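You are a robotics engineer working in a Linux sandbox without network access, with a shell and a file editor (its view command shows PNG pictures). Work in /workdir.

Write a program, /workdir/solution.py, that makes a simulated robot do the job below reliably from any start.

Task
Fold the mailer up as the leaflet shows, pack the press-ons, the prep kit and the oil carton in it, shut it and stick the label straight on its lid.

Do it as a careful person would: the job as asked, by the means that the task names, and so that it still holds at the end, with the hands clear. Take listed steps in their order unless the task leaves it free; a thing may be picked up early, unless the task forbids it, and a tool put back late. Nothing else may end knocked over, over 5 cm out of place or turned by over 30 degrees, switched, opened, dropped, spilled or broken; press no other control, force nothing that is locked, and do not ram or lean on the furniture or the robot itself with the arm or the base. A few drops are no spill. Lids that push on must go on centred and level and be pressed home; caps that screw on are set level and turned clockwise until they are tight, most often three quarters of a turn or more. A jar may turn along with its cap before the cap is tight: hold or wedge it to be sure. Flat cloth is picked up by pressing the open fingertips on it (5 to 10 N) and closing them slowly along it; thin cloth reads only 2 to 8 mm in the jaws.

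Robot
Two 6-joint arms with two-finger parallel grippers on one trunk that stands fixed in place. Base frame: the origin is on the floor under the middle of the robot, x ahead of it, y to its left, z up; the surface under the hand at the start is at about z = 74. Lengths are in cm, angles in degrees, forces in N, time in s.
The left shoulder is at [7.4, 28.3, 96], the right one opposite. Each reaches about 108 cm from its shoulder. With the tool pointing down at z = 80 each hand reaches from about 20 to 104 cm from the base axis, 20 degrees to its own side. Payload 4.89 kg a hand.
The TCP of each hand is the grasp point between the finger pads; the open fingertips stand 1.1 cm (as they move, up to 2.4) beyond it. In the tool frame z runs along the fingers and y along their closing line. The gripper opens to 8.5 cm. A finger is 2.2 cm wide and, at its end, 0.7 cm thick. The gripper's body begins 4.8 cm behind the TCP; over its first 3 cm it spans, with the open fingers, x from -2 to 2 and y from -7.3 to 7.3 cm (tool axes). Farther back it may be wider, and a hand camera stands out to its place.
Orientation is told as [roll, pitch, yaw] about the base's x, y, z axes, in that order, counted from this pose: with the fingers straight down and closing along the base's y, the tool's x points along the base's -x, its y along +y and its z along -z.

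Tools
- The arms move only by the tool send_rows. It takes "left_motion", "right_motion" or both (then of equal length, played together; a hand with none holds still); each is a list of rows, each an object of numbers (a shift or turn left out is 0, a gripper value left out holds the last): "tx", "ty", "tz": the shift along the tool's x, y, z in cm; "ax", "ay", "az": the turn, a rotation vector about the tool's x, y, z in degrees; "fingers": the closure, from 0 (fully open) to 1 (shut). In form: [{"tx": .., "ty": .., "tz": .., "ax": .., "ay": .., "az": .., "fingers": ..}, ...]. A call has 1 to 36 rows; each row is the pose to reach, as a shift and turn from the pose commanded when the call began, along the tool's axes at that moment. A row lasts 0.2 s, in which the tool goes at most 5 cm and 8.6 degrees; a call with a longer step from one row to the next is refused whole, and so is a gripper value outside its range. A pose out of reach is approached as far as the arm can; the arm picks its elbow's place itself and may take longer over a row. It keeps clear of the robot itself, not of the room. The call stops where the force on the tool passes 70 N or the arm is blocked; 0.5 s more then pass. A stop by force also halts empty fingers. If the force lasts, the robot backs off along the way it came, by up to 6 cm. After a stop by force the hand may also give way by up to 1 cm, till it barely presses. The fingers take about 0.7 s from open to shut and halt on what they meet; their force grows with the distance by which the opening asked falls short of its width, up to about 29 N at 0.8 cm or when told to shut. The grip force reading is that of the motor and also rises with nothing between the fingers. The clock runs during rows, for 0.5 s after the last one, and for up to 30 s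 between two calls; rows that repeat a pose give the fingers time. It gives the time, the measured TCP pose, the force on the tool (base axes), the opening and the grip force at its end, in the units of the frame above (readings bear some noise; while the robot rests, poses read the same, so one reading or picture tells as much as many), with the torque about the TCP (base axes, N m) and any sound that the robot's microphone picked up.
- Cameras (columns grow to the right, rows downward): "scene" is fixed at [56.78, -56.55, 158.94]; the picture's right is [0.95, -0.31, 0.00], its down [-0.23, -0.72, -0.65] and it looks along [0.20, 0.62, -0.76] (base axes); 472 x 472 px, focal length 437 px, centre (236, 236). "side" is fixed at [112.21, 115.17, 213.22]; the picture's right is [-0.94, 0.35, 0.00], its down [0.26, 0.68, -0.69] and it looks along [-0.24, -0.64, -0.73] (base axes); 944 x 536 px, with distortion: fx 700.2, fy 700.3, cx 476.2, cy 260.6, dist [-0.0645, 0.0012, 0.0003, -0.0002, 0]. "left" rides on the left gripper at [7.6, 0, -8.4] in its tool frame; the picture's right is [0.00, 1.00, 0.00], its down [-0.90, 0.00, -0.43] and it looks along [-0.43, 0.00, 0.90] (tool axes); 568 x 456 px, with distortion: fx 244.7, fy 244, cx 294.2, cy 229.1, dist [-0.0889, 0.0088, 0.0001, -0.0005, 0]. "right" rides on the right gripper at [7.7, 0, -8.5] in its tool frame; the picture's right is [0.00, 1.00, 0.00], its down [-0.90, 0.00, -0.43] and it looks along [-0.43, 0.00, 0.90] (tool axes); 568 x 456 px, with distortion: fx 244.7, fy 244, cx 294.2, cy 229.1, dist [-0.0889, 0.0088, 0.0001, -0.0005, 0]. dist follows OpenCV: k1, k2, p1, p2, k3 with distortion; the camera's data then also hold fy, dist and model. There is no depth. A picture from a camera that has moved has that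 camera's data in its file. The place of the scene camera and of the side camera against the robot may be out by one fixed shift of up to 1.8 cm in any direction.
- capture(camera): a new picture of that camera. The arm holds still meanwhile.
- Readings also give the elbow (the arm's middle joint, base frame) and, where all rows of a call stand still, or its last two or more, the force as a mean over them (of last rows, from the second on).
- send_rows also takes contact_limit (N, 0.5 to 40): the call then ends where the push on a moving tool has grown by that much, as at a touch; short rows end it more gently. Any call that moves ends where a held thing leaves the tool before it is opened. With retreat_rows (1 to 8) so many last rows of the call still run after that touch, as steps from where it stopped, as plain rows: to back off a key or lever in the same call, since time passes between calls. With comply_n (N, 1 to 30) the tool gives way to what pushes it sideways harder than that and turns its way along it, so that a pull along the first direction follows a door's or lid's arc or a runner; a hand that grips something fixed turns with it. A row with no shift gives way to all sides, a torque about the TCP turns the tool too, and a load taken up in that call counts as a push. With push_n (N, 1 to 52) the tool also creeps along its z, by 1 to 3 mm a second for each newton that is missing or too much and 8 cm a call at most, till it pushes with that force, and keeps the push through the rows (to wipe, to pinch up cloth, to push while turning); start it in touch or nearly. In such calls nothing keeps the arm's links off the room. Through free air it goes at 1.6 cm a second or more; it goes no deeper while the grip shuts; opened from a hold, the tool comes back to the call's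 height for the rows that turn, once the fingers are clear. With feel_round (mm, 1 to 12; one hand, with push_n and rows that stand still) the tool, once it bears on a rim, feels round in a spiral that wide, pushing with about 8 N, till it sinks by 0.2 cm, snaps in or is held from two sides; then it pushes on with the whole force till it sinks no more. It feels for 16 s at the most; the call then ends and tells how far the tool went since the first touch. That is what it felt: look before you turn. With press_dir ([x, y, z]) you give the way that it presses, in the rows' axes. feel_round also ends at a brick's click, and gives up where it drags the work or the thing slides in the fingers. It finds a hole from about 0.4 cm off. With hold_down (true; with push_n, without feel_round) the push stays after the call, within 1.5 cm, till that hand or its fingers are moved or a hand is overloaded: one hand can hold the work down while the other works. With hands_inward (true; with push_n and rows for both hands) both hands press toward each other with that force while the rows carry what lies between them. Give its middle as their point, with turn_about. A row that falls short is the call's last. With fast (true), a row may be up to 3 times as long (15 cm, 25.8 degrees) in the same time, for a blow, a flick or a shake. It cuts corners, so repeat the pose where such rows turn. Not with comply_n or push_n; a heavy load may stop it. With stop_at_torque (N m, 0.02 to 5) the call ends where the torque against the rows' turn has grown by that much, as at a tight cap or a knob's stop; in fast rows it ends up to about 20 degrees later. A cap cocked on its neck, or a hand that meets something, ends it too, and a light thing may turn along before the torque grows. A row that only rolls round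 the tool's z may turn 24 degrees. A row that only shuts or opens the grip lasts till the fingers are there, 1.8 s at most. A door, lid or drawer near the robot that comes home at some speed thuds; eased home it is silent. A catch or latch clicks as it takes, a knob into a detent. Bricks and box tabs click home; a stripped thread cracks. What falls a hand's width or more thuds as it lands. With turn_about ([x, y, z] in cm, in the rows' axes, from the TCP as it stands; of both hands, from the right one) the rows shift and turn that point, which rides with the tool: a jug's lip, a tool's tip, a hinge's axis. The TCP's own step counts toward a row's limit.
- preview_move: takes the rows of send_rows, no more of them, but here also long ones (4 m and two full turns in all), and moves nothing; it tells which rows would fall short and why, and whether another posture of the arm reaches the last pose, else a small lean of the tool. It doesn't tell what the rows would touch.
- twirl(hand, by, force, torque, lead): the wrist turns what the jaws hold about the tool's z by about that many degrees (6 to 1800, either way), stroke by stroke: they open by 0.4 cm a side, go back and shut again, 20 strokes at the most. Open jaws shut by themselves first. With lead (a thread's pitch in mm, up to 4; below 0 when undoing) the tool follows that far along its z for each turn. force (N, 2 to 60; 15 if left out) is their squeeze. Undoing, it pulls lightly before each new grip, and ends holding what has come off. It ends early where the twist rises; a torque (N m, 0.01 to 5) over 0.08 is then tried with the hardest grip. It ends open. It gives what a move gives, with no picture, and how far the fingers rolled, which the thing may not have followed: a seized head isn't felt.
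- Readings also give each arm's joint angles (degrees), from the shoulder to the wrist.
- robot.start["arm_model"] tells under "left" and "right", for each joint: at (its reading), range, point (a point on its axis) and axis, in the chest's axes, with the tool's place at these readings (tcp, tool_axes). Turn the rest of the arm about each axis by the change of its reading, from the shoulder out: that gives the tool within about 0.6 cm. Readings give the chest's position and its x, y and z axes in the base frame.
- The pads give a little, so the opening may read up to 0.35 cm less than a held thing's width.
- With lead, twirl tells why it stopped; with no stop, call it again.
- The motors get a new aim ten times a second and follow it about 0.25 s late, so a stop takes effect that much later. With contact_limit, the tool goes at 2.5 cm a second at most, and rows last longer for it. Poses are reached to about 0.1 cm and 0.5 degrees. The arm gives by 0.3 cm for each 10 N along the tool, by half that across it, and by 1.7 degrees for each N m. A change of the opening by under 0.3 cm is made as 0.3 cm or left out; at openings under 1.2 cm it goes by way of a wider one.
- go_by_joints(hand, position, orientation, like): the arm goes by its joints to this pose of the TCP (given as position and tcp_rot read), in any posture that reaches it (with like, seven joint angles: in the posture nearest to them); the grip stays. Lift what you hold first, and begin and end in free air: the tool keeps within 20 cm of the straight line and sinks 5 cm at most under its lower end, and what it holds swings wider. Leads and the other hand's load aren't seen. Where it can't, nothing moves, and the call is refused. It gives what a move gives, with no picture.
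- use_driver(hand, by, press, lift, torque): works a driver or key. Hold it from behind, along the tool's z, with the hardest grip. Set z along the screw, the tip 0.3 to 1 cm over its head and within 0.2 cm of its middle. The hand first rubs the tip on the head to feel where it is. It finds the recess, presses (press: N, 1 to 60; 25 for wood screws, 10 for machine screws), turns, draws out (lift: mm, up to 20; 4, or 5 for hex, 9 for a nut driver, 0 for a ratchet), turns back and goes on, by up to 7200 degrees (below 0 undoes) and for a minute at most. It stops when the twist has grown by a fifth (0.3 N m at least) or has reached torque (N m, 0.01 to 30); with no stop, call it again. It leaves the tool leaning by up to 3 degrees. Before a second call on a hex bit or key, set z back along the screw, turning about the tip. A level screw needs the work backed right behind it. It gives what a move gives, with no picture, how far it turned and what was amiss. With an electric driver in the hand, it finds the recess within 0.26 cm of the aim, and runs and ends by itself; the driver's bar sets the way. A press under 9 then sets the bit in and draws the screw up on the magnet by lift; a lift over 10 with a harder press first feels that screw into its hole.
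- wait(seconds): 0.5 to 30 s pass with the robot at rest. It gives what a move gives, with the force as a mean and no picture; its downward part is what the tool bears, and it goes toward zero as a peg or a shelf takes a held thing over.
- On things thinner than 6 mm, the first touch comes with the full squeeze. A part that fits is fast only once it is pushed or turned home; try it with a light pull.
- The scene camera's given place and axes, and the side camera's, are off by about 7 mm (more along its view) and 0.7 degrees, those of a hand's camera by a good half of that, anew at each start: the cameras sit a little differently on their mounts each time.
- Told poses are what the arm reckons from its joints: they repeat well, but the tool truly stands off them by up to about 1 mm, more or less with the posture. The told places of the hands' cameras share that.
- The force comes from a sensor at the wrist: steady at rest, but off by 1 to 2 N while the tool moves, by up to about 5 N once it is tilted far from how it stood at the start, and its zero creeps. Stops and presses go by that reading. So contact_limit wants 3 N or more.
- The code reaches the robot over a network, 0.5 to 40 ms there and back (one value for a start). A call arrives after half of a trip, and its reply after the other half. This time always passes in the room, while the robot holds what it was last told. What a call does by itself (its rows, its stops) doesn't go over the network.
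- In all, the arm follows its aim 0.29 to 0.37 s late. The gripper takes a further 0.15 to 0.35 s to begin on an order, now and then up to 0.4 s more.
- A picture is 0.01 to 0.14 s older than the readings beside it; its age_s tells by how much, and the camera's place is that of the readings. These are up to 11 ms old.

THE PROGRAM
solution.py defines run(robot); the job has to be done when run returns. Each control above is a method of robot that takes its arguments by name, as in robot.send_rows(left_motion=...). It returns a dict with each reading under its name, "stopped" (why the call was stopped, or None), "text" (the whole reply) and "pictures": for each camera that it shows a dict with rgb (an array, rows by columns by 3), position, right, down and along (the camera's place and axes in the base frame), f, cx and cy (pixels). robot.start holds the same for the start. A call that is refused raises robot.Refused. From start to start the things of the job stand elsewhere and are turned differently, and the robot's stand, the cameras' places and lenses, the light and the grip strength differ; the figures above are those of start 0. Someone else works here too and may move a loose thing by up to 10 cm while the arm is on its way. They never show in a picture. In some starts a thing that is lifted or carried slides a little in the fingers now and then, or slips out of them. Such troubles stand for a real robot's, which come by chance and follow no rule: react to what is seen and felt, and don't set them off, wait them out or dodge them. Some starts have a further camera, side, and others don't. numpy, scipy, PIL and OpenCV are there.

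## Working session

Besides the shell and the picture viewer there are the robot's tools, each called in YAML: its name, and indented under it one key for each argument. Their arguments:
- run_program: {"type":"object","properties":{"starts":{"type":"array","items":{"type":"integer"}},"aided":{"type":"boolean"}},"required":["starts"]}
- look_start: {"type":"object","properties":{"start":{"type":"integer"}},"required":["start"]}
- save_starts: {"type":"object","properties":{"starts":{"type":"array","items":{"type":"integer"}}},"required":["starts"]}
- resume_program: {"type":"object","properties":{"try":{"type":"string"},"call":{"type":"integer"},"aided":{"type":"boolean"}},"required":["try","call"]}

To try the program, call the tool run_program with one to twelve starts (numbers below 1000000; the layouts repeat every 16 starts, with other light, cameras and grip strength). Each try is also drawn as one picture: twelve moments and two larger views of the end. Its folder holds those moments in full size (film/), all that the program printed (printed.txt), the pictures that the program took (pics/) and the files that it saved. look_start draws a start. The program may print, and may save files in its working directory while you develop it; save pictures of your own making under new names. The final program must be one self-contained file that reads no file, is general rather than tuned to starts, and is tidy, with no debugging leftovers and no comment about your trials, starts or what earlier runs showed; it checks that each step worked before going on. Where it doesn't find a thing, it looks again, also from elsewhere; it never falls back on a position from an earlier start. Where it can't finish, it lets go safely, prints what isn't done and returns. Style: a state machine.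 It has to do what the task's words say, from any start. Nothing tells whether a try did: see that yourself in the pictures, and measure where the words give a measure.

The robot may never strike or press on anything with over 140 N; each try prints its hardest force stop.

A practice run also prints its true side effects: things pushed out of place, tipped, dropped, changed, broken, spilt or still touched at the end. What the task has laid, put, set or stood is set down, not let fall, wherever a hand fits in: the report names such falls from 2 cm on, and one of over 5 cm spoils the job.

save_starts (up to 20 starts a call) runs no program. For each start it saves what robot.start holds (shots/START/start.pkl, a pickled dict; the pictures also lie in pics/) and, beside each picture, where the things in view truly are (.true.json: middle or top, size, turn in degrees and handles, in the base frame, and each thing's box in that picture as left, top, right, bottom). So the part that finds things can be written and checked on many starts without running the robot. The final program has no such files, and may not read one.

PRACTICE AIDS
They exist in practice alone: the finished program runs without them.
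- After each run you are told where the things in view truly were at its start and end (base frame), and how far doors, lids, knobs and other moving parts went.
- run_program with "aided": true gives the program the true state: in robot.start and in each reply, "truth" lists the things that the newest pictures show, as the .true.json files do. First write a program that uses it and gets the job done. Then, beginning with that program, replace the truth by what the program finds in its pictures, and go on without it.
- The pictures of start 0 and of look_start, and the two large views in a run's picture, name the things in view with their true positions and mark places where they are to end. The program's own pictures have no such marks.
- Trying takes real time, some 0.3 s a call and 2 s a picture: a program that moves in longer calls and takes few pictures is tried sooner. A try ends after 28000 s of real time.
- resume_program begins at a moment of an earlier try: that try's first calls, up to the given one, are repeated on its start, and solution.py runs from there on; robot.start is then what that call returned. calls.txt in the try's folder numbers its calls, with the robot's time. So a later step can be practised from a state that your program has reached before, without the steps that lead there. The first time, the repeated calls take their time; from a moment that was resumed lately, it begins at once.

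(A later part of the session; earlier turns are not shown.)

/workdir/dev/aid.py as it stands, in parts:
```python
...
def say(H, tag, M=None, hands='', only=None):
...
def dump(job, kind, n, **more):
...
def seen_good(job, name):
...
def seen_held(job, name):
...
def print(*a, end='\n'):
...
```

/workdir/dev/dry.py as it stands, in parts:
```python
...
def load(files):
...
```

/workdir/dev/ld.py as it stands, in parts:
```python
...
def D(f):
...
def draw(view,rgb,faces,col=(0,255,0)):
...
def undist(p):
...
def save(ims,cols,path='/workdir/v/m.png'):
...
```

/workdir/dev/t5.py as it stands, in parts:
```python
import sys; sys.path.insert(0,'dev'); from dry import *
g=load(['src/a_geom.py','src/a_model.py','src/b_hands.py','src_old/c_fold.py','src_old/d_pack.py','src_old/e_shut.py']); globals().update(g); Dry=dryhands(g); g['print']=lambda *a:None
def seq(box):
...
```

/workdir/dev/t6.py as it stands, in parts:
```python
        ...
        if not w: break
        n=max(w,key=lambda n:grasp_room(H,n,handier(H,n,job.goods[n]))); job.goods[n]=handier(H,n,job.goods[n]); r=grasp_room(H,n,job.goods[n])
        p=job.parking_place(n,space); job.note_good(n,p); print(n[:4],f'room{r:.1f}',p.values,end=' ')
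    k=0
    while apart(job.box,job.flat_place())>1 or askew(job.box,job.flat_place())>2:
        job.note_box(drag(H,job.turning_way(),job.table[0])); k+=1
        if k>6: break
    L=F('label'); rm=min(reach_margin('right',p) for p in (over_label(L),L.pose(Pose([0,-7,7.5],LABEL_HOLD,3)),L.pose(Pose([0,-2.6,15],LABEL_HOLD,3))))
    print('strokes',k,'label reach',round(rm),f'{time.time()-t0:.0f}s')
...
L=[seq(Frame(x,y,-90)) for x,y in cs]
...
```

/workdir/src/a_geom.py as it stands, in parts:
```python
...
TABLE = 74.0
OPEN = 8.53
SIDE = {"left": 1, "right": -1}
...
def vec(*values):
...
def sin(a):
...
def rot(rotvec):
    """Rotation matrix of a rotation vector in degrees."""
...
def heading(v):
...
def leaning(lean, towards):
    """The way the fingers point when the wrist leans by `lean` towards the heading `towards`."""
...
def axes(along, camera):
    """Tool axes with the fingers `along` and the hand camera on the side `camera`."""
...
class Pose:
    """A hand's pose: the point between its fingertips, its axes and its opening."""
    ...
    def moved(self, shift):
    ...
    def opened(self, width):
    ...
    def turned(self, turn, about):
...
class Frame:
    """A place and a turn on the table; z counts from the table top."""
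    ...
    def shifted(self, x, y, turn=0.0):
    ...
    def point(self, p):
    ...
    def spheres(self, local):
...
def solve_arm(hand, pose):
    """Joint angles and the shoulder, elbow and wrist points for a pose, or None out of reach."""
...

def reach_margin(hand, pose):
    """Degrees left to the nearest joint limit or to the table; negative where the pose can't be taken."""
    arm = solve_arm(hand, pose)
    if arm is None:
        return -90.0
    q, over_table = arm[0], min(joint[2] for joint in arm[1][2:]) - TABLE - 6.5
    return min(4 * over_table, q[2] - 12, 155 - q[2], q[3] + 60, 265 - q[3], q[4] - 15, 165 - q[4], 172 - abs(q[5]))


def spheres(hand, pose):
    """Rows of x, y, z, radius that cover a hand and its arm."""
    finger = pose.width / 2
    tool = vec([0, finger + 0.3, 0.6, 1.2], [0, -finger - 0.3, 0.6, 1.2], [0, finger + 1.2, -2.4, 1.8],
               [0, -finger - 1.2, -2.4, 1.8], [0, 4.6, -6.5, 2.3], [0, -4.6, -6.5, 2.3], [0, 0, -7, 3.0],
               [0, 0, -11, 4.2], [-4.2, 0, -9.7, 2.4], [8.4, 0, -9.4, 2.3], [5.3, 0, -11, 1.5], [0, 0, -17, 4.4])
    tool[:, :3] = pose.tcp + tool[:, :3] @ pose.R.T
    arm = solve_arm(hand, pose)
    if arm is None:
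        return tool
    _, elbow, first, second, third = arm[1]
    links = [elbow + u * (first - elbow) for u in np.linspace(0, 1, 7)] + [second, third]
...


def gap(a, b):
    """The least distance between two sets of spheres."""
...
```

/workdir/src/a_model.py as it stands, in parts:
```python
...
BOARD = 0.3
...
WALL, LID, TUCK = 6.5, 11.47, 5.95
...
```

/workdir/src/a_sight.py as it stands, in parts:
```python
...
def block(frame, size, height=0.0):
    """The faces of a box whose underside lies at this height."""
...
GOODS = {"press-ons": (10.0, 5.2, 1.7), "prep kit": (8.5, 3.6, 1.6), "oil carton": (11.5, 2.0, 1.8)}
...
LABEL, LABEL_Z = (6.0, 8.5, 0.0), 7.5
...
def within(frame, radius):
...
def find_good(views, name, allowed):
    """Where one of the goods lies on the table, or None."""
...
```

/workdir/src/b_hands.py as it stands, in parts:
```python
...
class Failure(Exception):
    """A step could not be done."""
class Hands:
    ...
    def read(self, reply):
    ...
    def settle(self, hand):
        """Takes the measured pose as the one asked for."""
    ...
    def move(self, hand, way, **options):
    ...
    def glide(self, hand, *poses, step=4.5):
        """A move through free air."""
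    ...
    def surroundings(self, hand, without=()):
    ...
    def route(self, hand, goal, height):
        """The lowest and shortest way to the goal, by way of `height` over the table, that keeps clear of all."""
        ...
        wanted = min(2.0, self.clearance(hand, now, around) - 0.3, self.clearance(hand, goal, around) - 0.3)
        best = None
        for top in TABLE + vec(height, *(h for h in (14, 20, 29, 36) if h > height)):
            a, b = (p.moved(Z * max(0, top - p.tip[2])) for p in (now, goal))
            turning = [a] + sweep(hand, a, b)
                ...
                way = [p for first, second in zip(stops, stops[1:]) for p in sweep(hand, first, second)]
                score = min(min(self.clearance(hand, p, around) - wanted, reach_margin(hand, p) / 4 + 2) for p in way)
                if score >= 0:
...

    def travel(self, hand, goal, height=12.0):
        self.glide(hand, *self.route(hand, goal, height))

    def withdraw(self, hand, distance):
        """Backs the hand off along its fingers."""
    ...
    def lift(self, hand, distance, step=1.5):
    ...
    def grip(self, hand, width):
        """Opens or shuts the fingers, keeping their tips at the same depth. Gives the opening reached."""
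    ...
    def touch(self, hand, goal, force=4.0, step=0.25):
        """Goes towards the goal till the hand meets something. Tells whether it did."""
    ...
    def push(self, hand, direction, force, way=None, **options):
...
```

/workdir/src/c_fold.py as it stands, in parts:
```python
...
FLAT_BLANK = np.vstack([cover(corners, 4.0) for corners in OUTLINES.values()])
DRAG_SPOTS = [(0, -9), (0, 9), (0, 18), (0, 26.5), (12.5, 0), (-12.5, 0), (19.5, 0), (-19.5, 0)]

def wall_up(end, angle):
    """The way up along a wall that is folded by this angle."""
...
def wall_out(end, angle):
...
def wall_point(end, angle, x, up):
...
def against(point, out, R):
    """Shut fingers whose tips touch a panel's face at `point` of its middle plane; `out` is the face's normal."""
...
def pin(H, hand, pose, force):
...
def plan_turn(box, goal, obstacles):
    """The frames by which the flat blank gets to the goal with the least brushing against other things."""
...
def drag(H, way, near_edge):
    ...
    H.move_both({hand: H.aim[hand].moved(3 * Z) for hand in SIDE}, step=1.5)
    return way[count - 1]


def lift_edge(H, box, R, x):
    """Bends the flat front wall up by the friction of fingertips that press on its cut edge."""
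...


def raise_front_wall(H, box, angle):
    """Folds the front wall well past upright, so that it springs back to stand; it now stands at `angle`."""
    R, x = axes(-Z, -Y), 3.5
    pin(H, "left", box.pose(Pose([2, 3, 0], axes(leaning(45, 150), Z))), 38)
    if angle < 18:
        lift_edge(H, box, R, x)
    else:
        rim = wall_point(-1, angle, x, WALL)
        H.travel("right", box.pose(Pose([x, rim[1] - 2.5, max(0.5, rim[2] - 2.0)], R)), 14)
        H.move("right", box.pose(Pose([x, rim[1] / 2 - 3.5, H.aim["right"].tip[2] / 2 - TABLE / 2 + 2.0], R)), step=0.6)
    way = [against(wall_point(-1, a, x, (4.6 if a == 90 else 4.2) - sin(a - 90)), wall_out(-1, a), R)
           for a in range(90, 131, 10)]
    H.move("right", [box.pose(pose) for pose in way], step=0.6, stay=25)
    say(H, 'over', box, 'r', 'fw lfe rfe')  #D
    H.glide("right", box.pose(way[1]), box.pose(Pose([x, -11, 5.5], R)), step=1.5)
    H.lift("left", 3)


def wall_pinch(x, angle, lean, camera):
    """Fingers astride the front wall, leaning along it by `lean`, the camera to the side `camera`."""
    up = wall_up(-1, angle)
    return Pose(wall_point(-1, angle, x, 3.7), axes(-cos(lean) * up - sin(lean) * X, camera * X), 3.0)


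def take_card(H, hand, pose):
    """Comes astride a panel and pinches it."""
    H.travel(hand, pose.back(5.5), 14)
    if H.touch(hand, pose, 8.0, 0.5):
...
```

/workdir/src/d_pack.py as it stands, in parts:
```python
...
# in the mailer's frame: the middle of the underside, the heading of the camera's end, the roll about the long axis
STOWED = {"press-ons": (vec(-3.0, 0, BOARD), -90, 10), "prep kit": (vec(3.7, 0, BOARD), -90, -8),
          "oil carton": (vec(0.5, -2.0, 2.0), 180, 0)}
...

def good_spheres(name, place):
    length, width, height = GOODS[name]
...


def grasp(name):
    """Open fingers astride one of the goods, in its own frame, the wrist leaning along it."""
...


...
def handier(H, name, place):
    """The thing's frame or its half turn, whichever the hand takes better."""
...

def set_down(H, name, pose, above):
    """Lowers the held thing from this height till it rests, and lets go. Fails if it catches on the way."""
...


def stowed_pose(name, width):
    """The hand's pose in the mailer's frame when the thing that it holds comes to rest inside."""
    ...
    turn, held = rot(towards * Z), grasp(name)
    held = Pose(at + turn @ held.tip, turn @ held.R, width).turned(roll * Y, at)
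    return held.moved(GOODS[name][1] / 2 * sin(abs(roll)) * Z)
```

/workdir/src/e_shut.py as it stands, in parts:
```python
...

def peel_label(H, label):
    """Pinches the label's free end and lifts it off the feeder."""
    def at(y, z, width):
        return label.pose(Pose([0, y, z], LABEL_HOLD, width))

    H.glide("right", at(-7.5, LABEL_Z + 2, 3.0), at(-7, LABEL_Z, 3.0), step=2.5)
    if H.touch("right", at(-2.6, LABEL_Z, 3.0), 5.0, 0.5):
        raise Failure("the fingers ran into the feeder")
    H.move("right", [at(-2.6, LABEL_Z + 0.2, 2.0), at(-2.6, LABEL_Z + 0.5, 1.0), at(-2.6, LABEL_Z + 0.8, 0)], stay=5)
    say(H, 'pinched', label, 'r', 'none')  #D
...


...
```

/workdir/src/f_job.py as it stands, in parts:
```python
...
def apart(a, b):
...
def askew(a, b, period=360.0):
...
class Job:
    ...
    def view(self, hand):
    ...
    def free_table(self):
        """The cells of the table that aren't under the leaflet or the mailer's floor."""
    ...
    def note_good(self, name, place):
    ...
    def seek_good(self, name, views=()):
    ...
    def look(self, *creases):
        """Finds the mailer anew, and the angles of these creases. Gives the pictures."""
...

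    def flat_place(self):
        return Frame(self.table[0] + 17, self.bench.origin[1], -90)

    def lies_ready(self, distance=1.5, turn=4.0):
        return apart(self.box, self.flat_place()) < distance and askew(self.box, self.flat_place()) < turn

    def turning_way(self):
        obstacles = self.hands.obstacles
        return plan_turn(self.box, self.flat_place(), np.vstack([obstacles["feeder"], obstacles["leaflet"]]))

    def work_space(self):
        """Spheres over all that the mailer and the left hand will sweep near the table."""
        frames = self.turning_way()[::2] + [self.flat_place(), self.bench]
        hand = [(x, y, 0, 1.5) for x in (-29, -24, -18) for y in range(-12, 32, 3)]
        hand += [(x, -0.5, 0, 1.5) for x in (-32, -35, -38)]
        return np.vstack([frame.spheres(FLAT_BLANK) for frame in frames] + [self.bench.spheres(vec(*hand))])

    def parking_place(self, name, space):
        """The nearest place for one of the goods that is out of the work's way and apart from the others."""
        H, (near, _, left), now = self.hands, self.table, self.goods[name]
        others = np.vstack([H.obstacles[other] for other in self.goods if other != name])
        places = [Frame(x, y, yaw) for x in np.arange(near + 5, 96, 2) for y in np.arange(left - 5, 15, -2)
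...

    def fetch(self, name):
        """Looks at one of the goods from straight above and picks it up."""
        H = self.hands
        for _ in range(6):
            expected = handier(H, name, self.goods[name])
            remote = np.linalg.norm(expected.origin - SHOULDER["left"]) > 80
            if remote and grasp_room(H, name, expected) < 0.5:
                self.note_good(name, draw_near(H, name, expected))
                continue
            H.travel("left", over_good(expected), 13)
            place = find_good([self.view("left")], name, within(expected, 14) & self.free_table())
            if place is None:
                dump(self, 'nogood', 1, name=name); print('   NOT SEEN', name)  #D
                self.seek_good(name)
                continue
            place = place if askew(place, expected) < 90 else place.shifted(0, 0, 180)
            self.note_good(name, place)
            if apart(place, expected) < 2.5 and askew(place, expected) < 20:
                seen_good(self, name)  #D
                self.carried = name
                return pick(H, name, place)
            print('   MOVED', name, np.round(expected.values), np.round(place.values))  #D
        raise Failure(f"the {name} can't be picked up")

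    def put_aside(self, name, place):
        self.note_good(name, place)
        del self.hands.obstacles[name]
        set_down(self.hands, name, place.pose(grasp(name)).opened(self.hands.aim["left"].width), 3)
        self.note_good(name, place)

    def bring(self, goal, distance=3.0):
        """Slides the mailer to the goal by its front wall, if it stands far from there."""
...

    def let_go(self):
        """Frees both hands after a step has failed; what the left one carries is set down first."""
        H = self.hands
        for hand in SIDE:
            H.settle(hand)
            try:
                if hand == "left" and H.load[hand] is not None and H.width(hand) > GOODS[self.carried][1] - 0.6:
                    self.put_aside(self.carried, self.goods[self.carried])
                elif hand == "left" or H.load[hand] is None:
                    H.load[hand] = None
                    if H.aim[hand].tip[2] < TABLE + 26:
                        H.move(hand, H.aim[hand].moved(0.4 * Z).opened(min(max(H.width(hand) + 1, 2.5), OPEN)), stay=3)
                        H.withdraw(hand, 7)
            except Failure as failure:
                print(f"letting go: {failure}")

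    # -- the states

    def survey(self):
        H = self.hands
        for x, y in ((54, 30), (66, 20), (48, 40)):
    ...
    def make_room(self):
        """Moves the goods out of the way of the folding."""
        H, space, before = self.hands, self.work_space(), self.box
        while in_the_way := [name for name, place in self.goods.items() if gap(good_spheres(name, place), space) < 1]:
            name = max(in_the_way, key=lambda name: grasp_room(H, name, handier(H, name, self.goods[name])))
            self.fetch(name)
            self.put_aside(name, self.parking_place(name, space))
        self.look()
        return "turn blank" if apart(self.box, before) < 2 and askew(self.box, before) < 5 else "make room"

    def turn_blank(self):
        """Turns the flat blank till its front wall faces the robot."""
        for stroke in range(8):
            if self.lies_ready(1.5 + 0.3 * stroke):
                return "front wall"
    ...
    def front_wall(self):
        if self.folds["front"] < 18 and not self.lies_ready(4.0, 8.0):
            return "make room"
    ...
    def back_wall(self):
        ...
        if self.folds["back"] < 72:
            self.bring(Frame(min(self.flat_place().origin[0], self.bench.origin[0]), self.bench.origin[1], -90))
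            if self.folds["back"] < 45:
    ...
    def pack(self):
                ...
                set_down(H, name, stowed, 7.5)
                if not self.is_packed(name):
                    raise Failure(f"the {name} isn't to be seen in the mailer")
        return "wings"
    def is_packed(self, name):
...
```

```bash
cd /workdir && sed -n '/== turn/,/== back/p' runs/045_start44/log.txt | cut -c1-180; sed -n '/== shut/,$p' runs/045_start44/log.txt | head -16| cut -c1-180; sed -n '/== back/,/== take/p' runs/045_start42/log.txt | grep -v "flap\|held\|lies\|down\|rise" | cut -c1-150;  python - <<'E'
exec(open('/workdir/dev/ld.py').read())
d=D('/workdir/runs/045_start39/good072.pkl'); v=d['views'][0]; t=d['truth']['oil carton']; print(t)
f=find_good([v],'oil carton',within(Frame(93,15,0),14)); im=undist(d['raw'][0][1])
im=draw(v,im,block(f,GOODS['oil carton'])[:1]); im=draw(v,im,block(Frame(*t['centre'][:2],t['yaw']),GOODS['oil carton'])[:1],(255,0,0))
ims=[im]
for n in sorted(glob.glob('/workdir/runs/045_start44/look4[5-9]*.pkl'))[:1]:
    d=D(n); ims+=[undist(p) for h,p in d['raw']]
save(ims,3)
E
```

```text
== turn blank c59 t=110
 [dragged 12/31 {'left': (0, -9), 'right': (-19.5, 0)}] c66 L[59.2,16.0,74.7] F[3,-4,12] w0.00 R[73.8,-0.0,74.6] F[0,-8,13] w0.00 
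   LOST 0.09895833333333333
 look c71 [ 55.5   8.6 126. ] err(-0.06,0.05,-0.0) q0.90
 [dragged 20/26 {'left': (0, -9), 'right': (0, 18)}] c78 L[44.5,16.9,74.7] F[1,6,11] w0.00 R[66.9,1.6,74.8] F[-2,-5,12] w0.00 
   LOST 0.05934718100890208
 look c83 [  54.4   13.5 -167.5] err(-0.08,0.10,-0.5) q0.92
 [dragged 14/14 {'left': (-19.5, 0), 'right': (0, 18)}] c89 L[52.7,29.6,74.7] F[4,1,10] w0.00 R[70.6,9.8,74.8] F[2,-5,11] w0.00 
 look c94 [  51.5   13.9 -113.5] err(-0.14,0.03,-0.5) q0.93
 [dragged 5/5 {'left': (-19.5, 0), 'right': (19.5, 0)}] c100 L[52.7,29.6,74.7] F[4,4,11] w0.00 R[52.4,-9.4,74.8] F[-5,1,12] w0.00 
 look c105 [  52.    11.9 -100.1] err(-0.17,0.02,-0.1) q0.94
 [dragged 3/3 {'left': (-19.5, 0), 'right': (19.5, 0)}] c111 L[52.6,29.7,74.7] F[4,2,8] w0.00 R[52.4,-9.5,74.8] F[-4,2,12] w0.00 
 look c116 [ 52.5  11.  -94.7] err(-0.14,0.06,0.3) q0.94
 [dragged 2/2 {'left': (-19.5, 0), 'right': (19.5, 0)}] c122 L[52.6,29.7,74.7] F[2,4,9] w0.00 R[52.3,-9.5,74.8] F[-5,2,13] w0.00 
 look c127 [ 52.6  10.5 -92.4] err(-0.12,0.10,-0.4) q0.94
== front wall c127 t=290
 [edge] c134 R[3.6,-13.1,0.0] F[2,-13,2] w0.00 off[0.1,0.4]0 fw=0
 [edge up] c140 R[3.5,-1.2,0.3] F[0,-2,3] w0.00 off[0.1,0.5]0 fw=0
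 [over] c142 R[3.6,-4.4,3.4] F[0,-1,0] w0.00 off[0.1,0.5]0 fw=0 lfe=0 rfe=0
 look c148 [ 52.9  10.5 -91.7] err(-0.07,0.01,0.3) q0.95 front=5/0
front wall: the front wall doesn't stand
 [failed] c148 L[-16.7,3.2,28.0] F[-1,0,0] w3.03 R[16.4,4.2,28.0] F[-1,2,0] w3.03 off[0.0,0.1]-0 
== front wall c151 t=336
 look c155 [ 52.9  10.5 -91.7] err(-0.06,0.02,0.3) q0.95 front=4/0
 [edge] c162 R[3.5,-13.1,0.0] F[2,-14,2] w0.00 off[0.1,0.4]1 fw=-0
 [edge up] c168 R[3.5,-2.9,0.7] F[0,-1,0] w0.00 off[0.1,0.6]1 fw=3
 [over] c170 R[3.5,-4.3,3.6] F[0,-1,0] w0.00 off[0.1,0.6]1 fw=3 lfe=0 rfe=0
 look c176 [ 53.3  10.5 -91.2] err(-0.12,0.09,-0.2) q0.94 front=7/3
front wall: the front wall doesn't stand
 [failed] c176 L[-16.6,3.3,28.0] F[0,0,0] w3.03 R[16.3,4.0,28.0] F[-1,1,0] w3.00 off[0.1,0.1]0 
== front wall c179 t=385
 look c183 [ 53.3  10.5 -91.2] err(-0.15,0.10,-0.2) q0.94 front=6/3
   STOP 190 in row 3 (left hand): the force on the tool passed its limit at 70 N (the readings are from after the stop); the commanded pose is now the measured one
front wall: stopped in row 3 (left hand): the force on the tool passed its limit at 70 N (the readings are from after the stop); the commanded pose is now the measured one
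 [failed] c190 L[1.9,3.4,1.0] F[-3,1,4] w0.00 R[3.5,-13.2,0.0] F[1,0,0] w0.00 off[-0.0,0.4]0 
== front wall c197 t=410
 look c201 [ 53.6  10.5 -91. ] err(-0.15,0.01,0.0) q0.96 front=7/3
 [edge] c208 R[3.6,-13.1,0.0] F[1,-14,1] w0.00 off[0.0,0.3]-0 fw=2
 [edge up] c214 R[3.5,-8.3,4.7] F[0,-4,2] w0.00 off[0.0,0.5]-0 fw=76
 [over] c215 R[3.5,-4.2,3.6] F[-1,-3,3] w0.00 off[0.0,0.5]-0 fw=125 lfe=0 rfe=0
 look c221 [ 53.9  10.6 -90.5] err(-0.14,0.09,0.5) q0.94 front=71/71
== back wall c221 t=460
== shut c447 t=994
 [clamped] c462 L[-1.0,-3.4,8.7] F[1,-3,2] w3.92 off[-0.0,0.2]0 lid=69 llw=91 rlw=90 tf=103
 [pressed] c464 L[-1.0,-6.5,6.8] F[-1,1,10] w6.62 off[-0.0,0.2]0 lid=83 rlw=90 tf=96
 look c470 [ 61.  10. -89.] err(-0.32,-0.02,0.0) q0.76 lid=82/83 tuck=93/96
shut: the lid doesn't stay shut
 [failed] c470 L[-16.4,4.4,28.0] F[1,0,0] w2.92 R[16.6,3.8,28.0] F[-1,2,-2] w3.00 off[-0.0,0.3]-0 riw=86 rwt=94
== shut c473 t=1057
 look c477 [ 60.9  10.  -89.1] err(-0.36,0.02,-0.1) q0.75 lid=81/83 tuck=94/96
 [clamped] c482 L[-1.0,-5.7,7.5] F[2,-1,1] w6.81 off[0.0,0.4]0 lid=83 rlw=90 tf=96
 [pressed] c484 L[-1.0,-6.5,6.8] F[1,-1,10] w6.55 off[0.0,0.4]0 lid=83 rlw=90 tf=96
 look c490 [ 61.   10.1 -89.3] err(-0.28,0.06,-0.3) q0.74 lid=82/83 tuck=93/96
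shut: the lid doesn't stay shut
 [failed] c490 L[-16.4,4.2,28.0] F[1,0,0] w2.96 R[16.6,3.7,28.0] F[-1,2,-1] w3.00 off[0.1,0.3]0 riw=86 rwt=94
== shut c493 t=1090
 look c497 [ 61.   10.  -88.9] err(-0.34,0.04,0.1) q0.75 lid=82/83 tuck=94/96
 [clamped] c502 L[-1.1,-5.8,7.4] F[1,-1,1] w6.77 off[0.0,0.3]-0 lid=83 rlw=90 tf=96
== back wall c140 t=294
 [pinned] c152 L[-5.6,25.3,1.5] F[2,3,-4] w0.00 R[-2.0,0.0,0.4] F[2,-5,24] w0.00 off[0.4,0.0]-2 bw=7 fw=72 lid=5
 [stage2] c162 L[-6.0,-4.7,15.5] F[4,2,-4] w0.00 off[0.4,0.0]-2 lid=6
 [overfold] c168 L[-6.0,2.2,3.3] F[5,10,16] w0.00 off[0.4,-0.1]-2 bw=152 lbe=-42 rbe=-44
 look c176 [ 58.6   8.5 -94.2] err(-0.01,0.14,-0.2) q0.80 front=71/72 back=89/89 lid=-0/1
== ears c176 t=402
 look c198 [ 59.3   8.4 -92.2] err(-0.08,0.17,-0.2) q0.82 front=72/72 back=77/76 left front ear=95/91 left back ear=90/84
 look c220 [ 59.9   8.3 -94.7] err(-0.07,0.18,0.3) q0.89 front=72/72 back=74/73 right front ear=90/90 right back ear=90/91
== sides c220 t=518
 [roll] c230 L[-7.4,1.5,2.9] F[8,-7,22] w3.98 off[0.3,0.3]-0 bw=75 liw=109 lwt=37
 [closed] c233 L[-8.9,1.7,1.8] F[7,-2,3] w0.94 off[0.2,0.3]-0 liw=123 low=90 lwt=56 row=1
 [press] c235 L[-8.9,1.6,1.3] F[6,-5,34] w1.72 off[0.2,0.3]-0 liw=107 low=90 lwt=70 row=1
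 [closed] c239 L[-8.9,1.8,1.4] F[10,-3,11] w0.97 off[0.1,0.4]-0 liw=108 low=90 lwt=72 row=1
   SOUND 241 heard: click, click
 [press] c241 L[-9.0,1.8,1.2] F[8,-6,34] w1.72 off[0.0,0.4]-1 liw=91 low=90 lwt=89 row=0
 look c249 [ 60.    8.1 -95.2] err(-0.08,0.12,-0.2) q0.82 lid=-3/0
 [roll] c259 R[7.8,1.8,2.3] F[-1,1,5] w3.86 off[0.0,-0.0]0 riw=53 rwt=98
 [closed] c262 R[9.0,1.9,2.1] F[-4,1,3] w0.94 off[0.1,-0.0]0 liw=90 low=90 lwt=90 riw=108 row=90 rwt=72
   SOUND 263 heard: click, click
 [press] c264 R[9.0,1.7,1.0] F[-2,-4,33] w1.72 off[0.1,-0.0]0 liw=90 low=90 lwt=90 riw=86 row=90 rwt=94
 look c272 [ 60.    8.2 -95.3] err(0.00,0.11,-0.3) q0.79 lid=-1/0
== pack c272 t=652
  press-ons c274 [68. 49. 91.] (0.02,-0.05,-0.4)
 look c289 [ 60.    8.2 -95.2] err(-0.02,0.06,-0.2) q0.80 lid=-1/0
  prep kit c291 [ 81.  46. 158.] (-0.12,-0.08,-0.5)
 look c306 [ 60.    8.2 -95.2] err(-0.03,0.10,-0.2) q0.82 lid=-1/0
  oil carton c308 [  54.   48. -121.] (0.13,0.06,-0.1)
 look c323 [ 60.    8.2 -95.3] err(-0.00,0.10,-0.3) q0.78 lid=-1/0
== wings c323 t=744
 look c339 [ 60.    8.2 -95.5] err(-0.01,0.11,-0.5) q0.81 lid=-0/0 left wing=91/89
 look c355 [ 59.7   8.2 -95.2] err(0.02,0.13,-0.2) q0.78 lid=-1/-1 right wing=89/92
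== shut c355 t=819
 [clamped] c370 L[-1.0,-3.5,8.8] F[-1,-1,4] w4.10 off[0.1,0.1]0 lid=67 llw=89 rlw=92 tf=104
 [pressed] c372 L[-1.0,-6.6,5.6] F[0,-1,10] w6.59 off[0.1,0.1]0 lid=91 rlw=92 tf=88
 look c378 [ 59.7   8.2 -95.2] err(-0.12,0.21,-0.2) q0.81 lid=86/91 tuck=94/88
== take label c378 t=884
{'name': 'oil carton', 'centre': [94.4, 14.4, 75.0], 'size': [11.5, 2.0, 1.8], 'yaw': -145.0, 'tilt': 90, 'foot_top_z': [74.0, 76.0], 'fresh': True}
```

View /workdir/v/m.png

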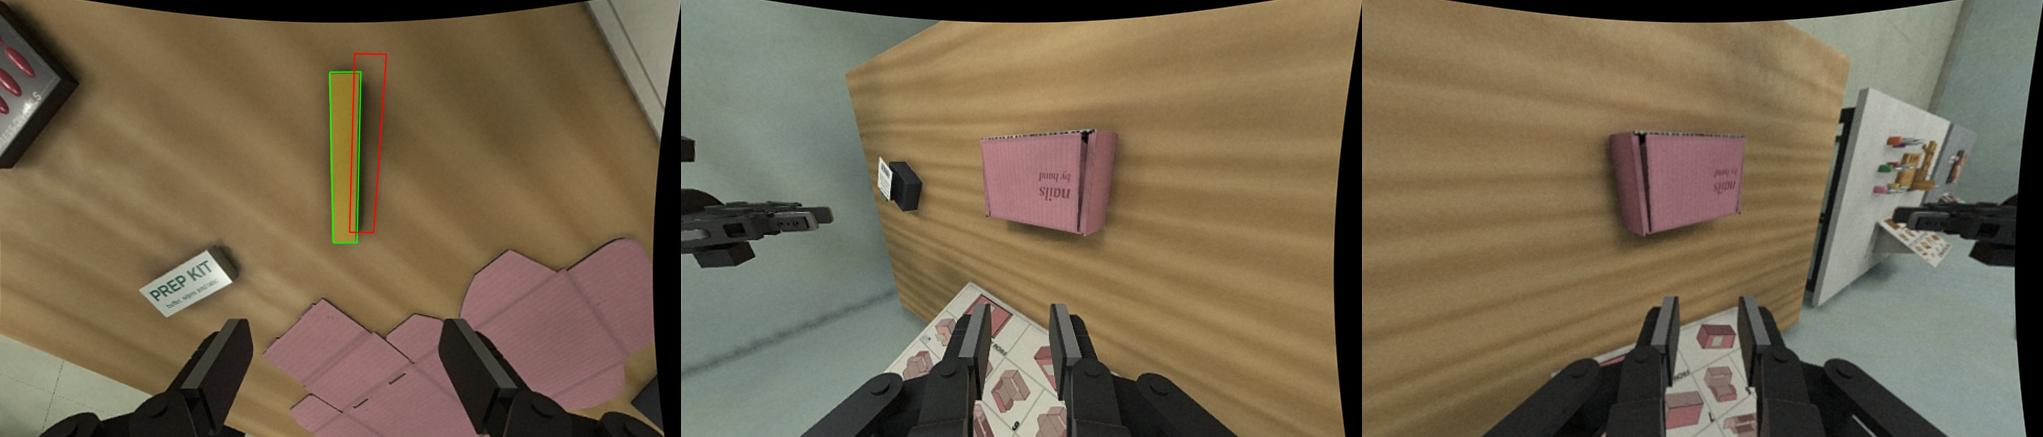

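```bash
cd /workdir && cat > dev/sub.py <<'E'
def sub(f,*pairs):
    f='/workdir/src/'+f if '/' not in f else f
    s=open(f).read()
    for p in pairs:
        if len(p)==3:
            a,e,b=p; assert s.count(a)==1,(f,a,s.count(a)); i=s.index(a); j=s.index(e,i+1); s=s[:i]+b+s[j:]
        else:
            a,b=p; assert s.count(a)==1,(f,a,s.count(a)); s=s.replace(a,b)
    open(f,'w').write(s)
E
python - <<'E'
exec(open('dev/sub.py').read())
sub('a_geom.py',('def reach_margin','def spheres(hand','''def reach_margin(hand, pose):
    """Degrees left to the nearest joint limit, the table or the robot's beam; negative where the pose can't be taken."""
    arm = solve_arm(hand, pose)
    if arm is None:
        return -90.0
    q, wrist = arm[0], arm[1][2:]
    over_table = min(z - TABLE - 6.5 for _, _, z in wrist)
    off_beam = min(max(x - 25, z - 90) for x, _, z in wrist)
    return min(4 * over_table, 4 * off_beam, q[2] - 12, 157 - q[2], q[3] + 60, 265 - q[3], q[4] - 15, 165 - q[4],
               172 - abs(q[5]))


'''))
sub('b_hands.py',("        best = None\n","        least, best = min(4.0, reach_margin(hand, now) - 1, reach_margin(hand, goal) - 1), None\n"),
 ("reach_margin(hand, p) / 4 + 2) for p in way)","reach_margin(hand, p) - least) for p in way)"),
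 ("        self.glide(hand, *self.route(hand, goal, height))","        goal = goal if self.load[hand] is None else goal.opened(self.aim[hand].width)\n        self.glide(hand, *self.route(hand, goal, height))"))
sub('c_fold.py',('def lift_edge','def wall_pinch','''def raise_front_wall(H, box, angle):
    """Bends the front wall up from `angle` and well past upright, so that it springs back to stand.

    While it is flat it has to jut out over the table's edge, for the fingers to get below its cut edge.
    """
    x, ramp_axes, R = 3.5, axes(leaning(20, -90), -Y), axes(-Z, -Y)
    at_edge = Pose(wall_point(-1, angle, x, WALL) + ramp_axes @ vec(1.1, 0, 2.2), ramp_axes)
    pin(H, "left", box.pose(Pose([2, 3, 0], axes(leaning(45, 150), Z))), 26)
    H.travel("right", box.pose(at_edge.moved(vec(0, -2, 3.5))), 14)
    if H.touch("right", box.pose(at_edge.moved(-2 * Y)), 6.0, 0.5):
        raise Failure("the fingers can't get below the front wall's edge")
    if not H.touch("right", box.pose(at_edge.moved(1.0 * Y))):
        raise Failure("the fingers missed the front wall's edge")
    say(H, 'edge', box, 'r', 'fw')  #D
    for low in np.arange(angle, 45, 10):
        shift = box.R @ (WALL * (wall_up(-1, low + 10) - wall_up(-1, low)))
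        H.push("right", -box.R @ wall_up(-1, low), 10, H.aim["right"].moved(shift), step=0.2)
        say(H, 'edge up', box, 'r', 'fw')  #D
    way = [against(wall_point(-1, a, x, (4.6 if a == 90 else 4.2) - sin(a - 90)), wall_out(-1, a), R)
           for a in range(90, 131, 10)]
    H.move("right", [box.pose(pose) for pose in way], step=0.6, stay=25)
    say(H, 'over', box, 'r', 'fw lfe rfe')  #D
    H.glide("right", box.pose(way[1]), box.pose(Pose([x, -11, 5.5], R)), step=1.5)
    H.lift("left", 3)


'''),
 ("    return way[count - 1]\n","    return way[int(FOLLOWING * count)]\n"),
 ("DRAG_SPOTS = [","FOLLOWING = 0.6  # the share of the fingers' way that the dragged blank makes\nDRAG_SPOTS = ["))
sub('d_pack.py',('STOWED = {','def good_spheres','''STOWED = {"press-ons": (vec(-3.0, 0.45, BOARD), -90, 10), "prep kit": (vec(3.7, 0.5, BOARD), -90, -8),
          "oil carton": (vec(0.2, -2.0, 2.0), 180, 0)}
GRASP_LEAN = {"press-ons": 15, "prep kit": 15, "oil carton": 0}
# turns of the hand about a thing's long and short axes, by which the arm reaches farther
UPRIGHT = (0, 0)
TILTS = [UPRIGHT] + [(roll, pitch) for roll in (0, -8, 8) for pitch in (-30, -45)]


'''),('def grasp(name)','def set_down','''def grasp(name, tilt=UPRIGHT):
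    """Open fingers astride one of the goods, in its own frame, the wrist leaning along it."""
    R, width = rot(tilt[0] * X) @ axes(leaning(GRASP_LEAN[name] + tilt[1], 0), X), GOODS[name][1] + 2.2
    return Pose([0, 0, 0.35 + 1.1 * abs(R[2, 0]) + width / 2 * abs(R[2, 1])], R, width)


def over_good(tilt=UPRIGHT):
    """The hand's camera over a thing, in the thing's frame."""
    return Pose([-6.0, 0, 13], axes(-Z, X), OPEN).turned(vec(tilt[0], tilt[1] / 2, 0), 0 * Z)


def grasp_room(H, name, place, tilt=UPRIGHT):
    """How much room the left hand has, in its joints and round it, to take a thing at this place."""
    around, poses = H.surroundings("left", without=(name,)), [place.pose(grasp(name, tilt)), place.pose(over_good(tilt))]
    return min(3.0, *(min(reach_margin("left", pose) / 8, gap(spheres("left", pose), around)) for pose in poses))


def handiest(H, name, place):
    """The thing's frame or its half turn, and the tilt, with which the hand takes it best."""
    def merit(option):
        frame, tilt = option
        room = grasp_room(H, name, frame, tilt)
        return min(room, 0.6) + 0.1 * room - 0.03 * frame.R[0, 0] - 0.3 * (tilt != UPRIGHT) - 0.2 * (tilt[0] != 0)

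    return max(itertools.product([place, place.shifted(0, 0, 180)], TILTS), key=merit)


def pick(H, name, place, tilt):
    pose, width = place.pose(grasp(name, tilt)), GOODS[name][1]
    H.glide("left", pose.moved(2.2 * Z), step=3.0)
    if H.touch("left", pose, 6.0, 0.5):
        if H.aim["left"].tip[2] > pose.tip[2] + 0.6:
            raise Failure(f"the fingers came down on something beside the {name}")
        H.lift("left", 0.25)
    if abs(H.grip("left", width - 1.0) - width + 0.1) > 0.45:
        raise Failure(f"the fingers missed the {name}")
    held = good_spheres(name, place)
    H.load["left"] = np.c_[(held[:, :3] - pose.tip) @ pose.R, held[:, 3]]
    H.obstacles[name] = held[:0]
    H.lift("left", 2.5)


'''),('def set_down','def stowed_pose','''def set_down(H, name, pose, above, nudge=None):
    """Lowers the held thing from this height till it rests, nudges it and lets go. Fails if it catches on the way."""
    H.travel("left", pose.moved(above * Z), 2.5)
    if not H.touch("left", pose.moved(1.0 * Z), 4.0, 0.5):
        H.touch("left", pose.moved(-1.0 * Z), 3.5, 0.15)
    say(H, f'down {H.aim["left"].tip[2] - pose.tip[2]:.2f}', None, 'l', 'none')  #D
    if H.aim["left"].tip[2] > pose.tip[2] + 2.1:
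        H.lift("left", 3)
        raise Failure(f"the {name} caught on something on the way down")
    H.load["left"] = None
    if nudge is not None:
        H.move("left", [H.aim["left"].moved(0.2 * Z), H.aim["left"].moved(0.2 * Z + nudge)], step=0.2)
    H.grip("left", GOODS[name][1] + 0.7)
    H.lift("left", above, 2.0)


'''))
sub('e_shut.py',('def peel_label','    H.glide("right", at(-7.5','''def peel_label(H, label):
    """Pinches the label's free end, as flatly as the arm can, and lifts it off the feeder."""
    def at(y, z, width):
        return label.pose(Pose([0, y, z], axes(leaning(lean, -90), X), width))

    for lean in (55, 50, 45, 40, 35):
        if reach_margin("right", at(-7, LABEL_Z, 3.0)) > 3:
            break
'''))
sub('f_job.py',('    def flat_place(self)','    def work_space','''    def flat_place(self):
        """Where the flat blank's front wall juts out over the table's edge."""
        return Frame(self.table[0] + 8.7, self.bench.origin[1], -90)

    def open_place(self):
        """Where the back wall is raised: as near the bench as the leaflet lets the flat lid lie."""
        return Frame(min(self.table[0] + 17, self.bench.origin[0]), self.bench.origin[1], -90)

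    def lies_ready(self):
        x, y, turn = self.box.values - self.flat_place().values
        return abs(x) < 1.7 and abs(y) < 3 and abs(turn) < 6

    def turning_way(self):
        """The way for the dragging fingers, which near its end goes beyond the goal since the blank lags."""
        goal, obstacles = self.flat_place(), self.hands.obstacles
        if askew(self.box, goal) < 30:
            beyond = np.clip((goal.values - self.box.values) * (0.9 / FOLLOWING - 1), vec(-3, -3, -12), vec(3, 3, 12))
            goal = Frame(*goal.values + beyond)
        return plan_turn(self.box, goal, np.vstack([obstacles["feeder"], obstacles["leaflet"]]))

'''),("[self.flat_place(), self.bench]","[self.flat_place(), self.open_place(), self.bench]"),
('    def fetch(self, name)','    def bring','''    def fetch(self, name):
        """Looks at one of the goods from above and picks it up. Gives the hand's tilt."""
        H = self.hands
        if H.load["left"] is not None:
            raise Failure("the left hand isn't free")
        for _ in range(5):
            expected, tilt = handiest(H, name, self.goods[name])
            H.travel("left", expected.pose(over_good(tilt)), 13)
            place = find_good([self.view("left")], name, within(expected, 14) & self.free_table())
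            if place is None:
                dump(self, 'nogood', 1, name=name); print('NOT SEEN', name)  #D
                self.seek_good(name)
                continue
            place = place if askew(place, expected) < 90 else place.shifted(0, 0, 180)
            self.note_good(name, place)
            if apart(place, expected) < 2.5 and askew(place, expected) < 20:
                seen_good(self, name); print('   tilt', tilt) if tilt != UPRIGHT else 0  #D
                self.carried = name, tilt
                pick(H, name, place, tilt)
                return tilt
            print('MOVED', name, np.round(expected.values), np.round(place.values))  #D
        raise Failure(f"the {name} can't be picked up")

    def put_aside(self, place):
        """Sets what the left hand carries down on the table."""
        H, (name, (_, pitch)) = self.hands, self.carried
        set_down(H, name, place.pose(grasp(name, (0, pitch))), 2.5)
        self.note_good(name, place)

'''),('    def let_go','    # -- the states','''    def let_go(self):
        """Frees both hands after a step has failed; what the left one carries is set down first, the label is kept."""
        H = self.hands
        for hand in SIDE:
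            H.settle(hand)
            try:
                if hand == "left" and H.load[hand] is not None:
                    name = self.carried[0]
                    if H.width(hand) > GOODS[name][1] - 0.6:
                        self.put_aside(self.goods[name])
                        continue
                    self.note_good(name, Frame(*H.aim[hand].tip[:2], heading(H.aim[hand].R[:, 0])))
                    H.load[hand] = None
                if H.load[hand] is None and H.aim[hand].tip[2] < TABLE + 26:
                    H.move(hand, H.aim[hand].moved(0.4 * Z).opened(np.clip(H.width(hand) + 1, 2.5, OPEN)), stay=3)
                    H.withdraw(hand, 7)
            except Failure as failure:
                print(f"letting go: {failure}")

'''),('''        H, space, before = self.hands''','''        self.look()
        return "turn blank" if''','''        H, space, before = self.hands, self.work_space(), self.box
        while in_the_way := [name for name, place in self.goods.items() if gap(good_spheres(name, place), space) < 1]:
            name = max(in_the_way, key=lambda name: grasp_room(H, name, handiest(H, name, self.goods[name])[0]))
            self.fetch(name)
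            self.put_aside(self.parking_place(name, space))
'''),("""        for stroke in range(8):
            if self.lies_ready(1.5 + 0.3 * stroke):""","""        for _ in range(9):
            if self.lies_ready():"""),
('if self.folds["front"] < 18 and not self.lies_ready(4.0, 8.0):','if self.folds["front"] < 25 and not self.lies_ready():'),
("self.bring(Frame(min(self.flat_place().origin[0], self.bench.origin[0]), self.bench.origin[1], -90))","self.bring(self.open_place())"),
('''                self.fetch(name)
                self.brought.append(name)''','''                if not self.is_packed(name):
                    raise''','''                if self.fetch(name) != UPRIGHT:
                    self.put_aside(self.parking_place(name, H.obstacles["mailer"] + vec(0, 0, 0, 9)))
                    self.fetch(name)
                self.brought.append(name)
                stowed = self.box.pose(stowed_pose(name))
                beside = self.box.point(vec(-22, 0, 0)) + vec(0, 0, H.aim["left"].tip[2] - TABLE + 1)
                H.travel("left", Pose(beside, stowed.R), 2.5)
                H.travel("left", stowed.moved(8.5 * Z), 8)
                seen_held(self, name)  #D
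                set_down(H, name, stowed, 7.5, 0.7 * self.box.R[:, 1] if name == "press-ons" else None)
'''),
('''        H = self.hands
        for _ in range(4):
            expected = self.label''','''        H = self.hands
        if H.load["right"] is not None:
            return "stick label"
        for _ in range(4):
            expected = self.label'''))
sub('d_pack.py',('def stowed_pose(name, width):','def stowed_pose(name):'),("turn @ held.R, width)","turn @ held.R, GOODS[name][1] - 1.0)"),
 ('''    H.travel("left", pose.moved(above * Z), 2.5)
''','''    pose = pose.opened(H.aim["left"].width)
    H.travel("left", pose.moved(above * Z), 2.5)
'''))
s=open('dev/t6.py').read()
s=s.replace("handier(H,n,job.goods[n]))); job.goods[n]=handier(H,n,job.goods[n]); r=grasp_room(H,n,job.goods[n])","handiest(H,n,job.goods[n])[0])); job.goods[n],tilt=handiest(H,n,job.goods[n]); r=grasp_room(H,n,job.goods[n],tilt); print(tilt if tilt!=UPRIGHT else '',end='')")
s=s.replace("while apart(job.box,job.flat_place())>1 or askew(job.box,job.flat_place())>2:","while not job.lies_ready():").replace("if k>6","if k>9")
s=s.replace("    L=F('label'); rm=","    H.log.clear(); H.touch=lambda h,p,f=4,s=0:(H.move(h,p),f<6)[1]; raise_front_wall(H,job.box,0); print('fw',[round(v[0]) for v in H.log.values()],end=' ')\n    L=F('label'); print([round(reach_margin('right',L.pose(Pose([0,-7,7.5],axes(leaning(l,-90),X),3)))) for l in (55,50,45,40,35)],end=' '); rm=")
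s=s[:s.index('def seq')]
open('dev/t6.py','w').write(s)
E
python dev/mk.py strict=0 && python dev/t6.py
```

```text
0 bench [ 65.   0. -90.] way 9 gap 5.0 oil  room3.0 [  77.   38. -143.] (0, -30)prep room3.0 [ 91.  38. -49.] fw [33, 33, 33, 33, 33] [36, 44, 47, 51, 54] strokes 2 label reach 36 1s
4 bench [ 63.   0. -90.] way 9 gap 0.6 oil  room3.0 [ 79.  41. -97.] pres room2.5 [ 53.  39. 112.] prep room3.0 [ 69.  39. -90.] fw [32, 32, 32, 20, 15] [37, 42, 44, 45, 46] strokes 1 label reach 37 1s
7 bench [ 65.   0. -90.] way 11 gap 1.1 pres room1.8 [ 81.  38. 160.] prep room0.4 [ 87.  46. -28.] (0, -30)oil  room3.0 [67. 50.  0.] fw [33, 33, 33, 35, 35] [37, 43, 46, 47, 46] strokes 1 label reach 37 1s
10 bench [ 60.   9. -90.] way 12 gap 1.1 pres room3.0 [52. 49. 90.] prep room3.0 [ 80.  47. 159.] oil  room3.0 [  68.   49. -121.] fw [35, 35, 35, 22, 18] [-6, -1, 0, 1, 2] strokes 2 label reach -6 1s
12 bench [ 60.  10. -90.] way 31 gap 6.9 oil  room3.0 [ 73.  50. -92.] prep room2.1 [ 51.  48. 100.] pres room2.6 [ 83.  50. -73.] fw [36, 36, 36, 24, 19] [23, 22, 22, 23, 24] strokes 5 label reach 23 4s
13 bench [ 65.   8. -90.] way 22 gap 6.7 prep room3.0 [79. 46. 99.] oil  room2.1 [ 95.  48. -62.] fw [37, 37, 37, 33, 33] [35, 44, 45, 47, 49] strokes 3 label reach 35 1s
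14 bench [ 60.  17. -90.] way 43 gap 2.2 prep room3.0 [ 43.  54. 111.] oil  room3.0 [ 71.  54. 162.] pres room1.3 [  87.   56. -155.] fw [38, 38, 38, 24, 19] [5, 8, 16, 16, 17] strokes 6 label reach 5 6s
15 bench [ 65.   5. -90.] way 26 gap 6.8 pres room3.0 [ 74.  45. 130.] prep room3.0 [  58.   49. -172.] oil  room2.7 [ 88.  45. -97.] fw [36, 36, 36, 25, 18] [22, 22, 22, 23, 25] strokes 3 label reach 22 2s
```

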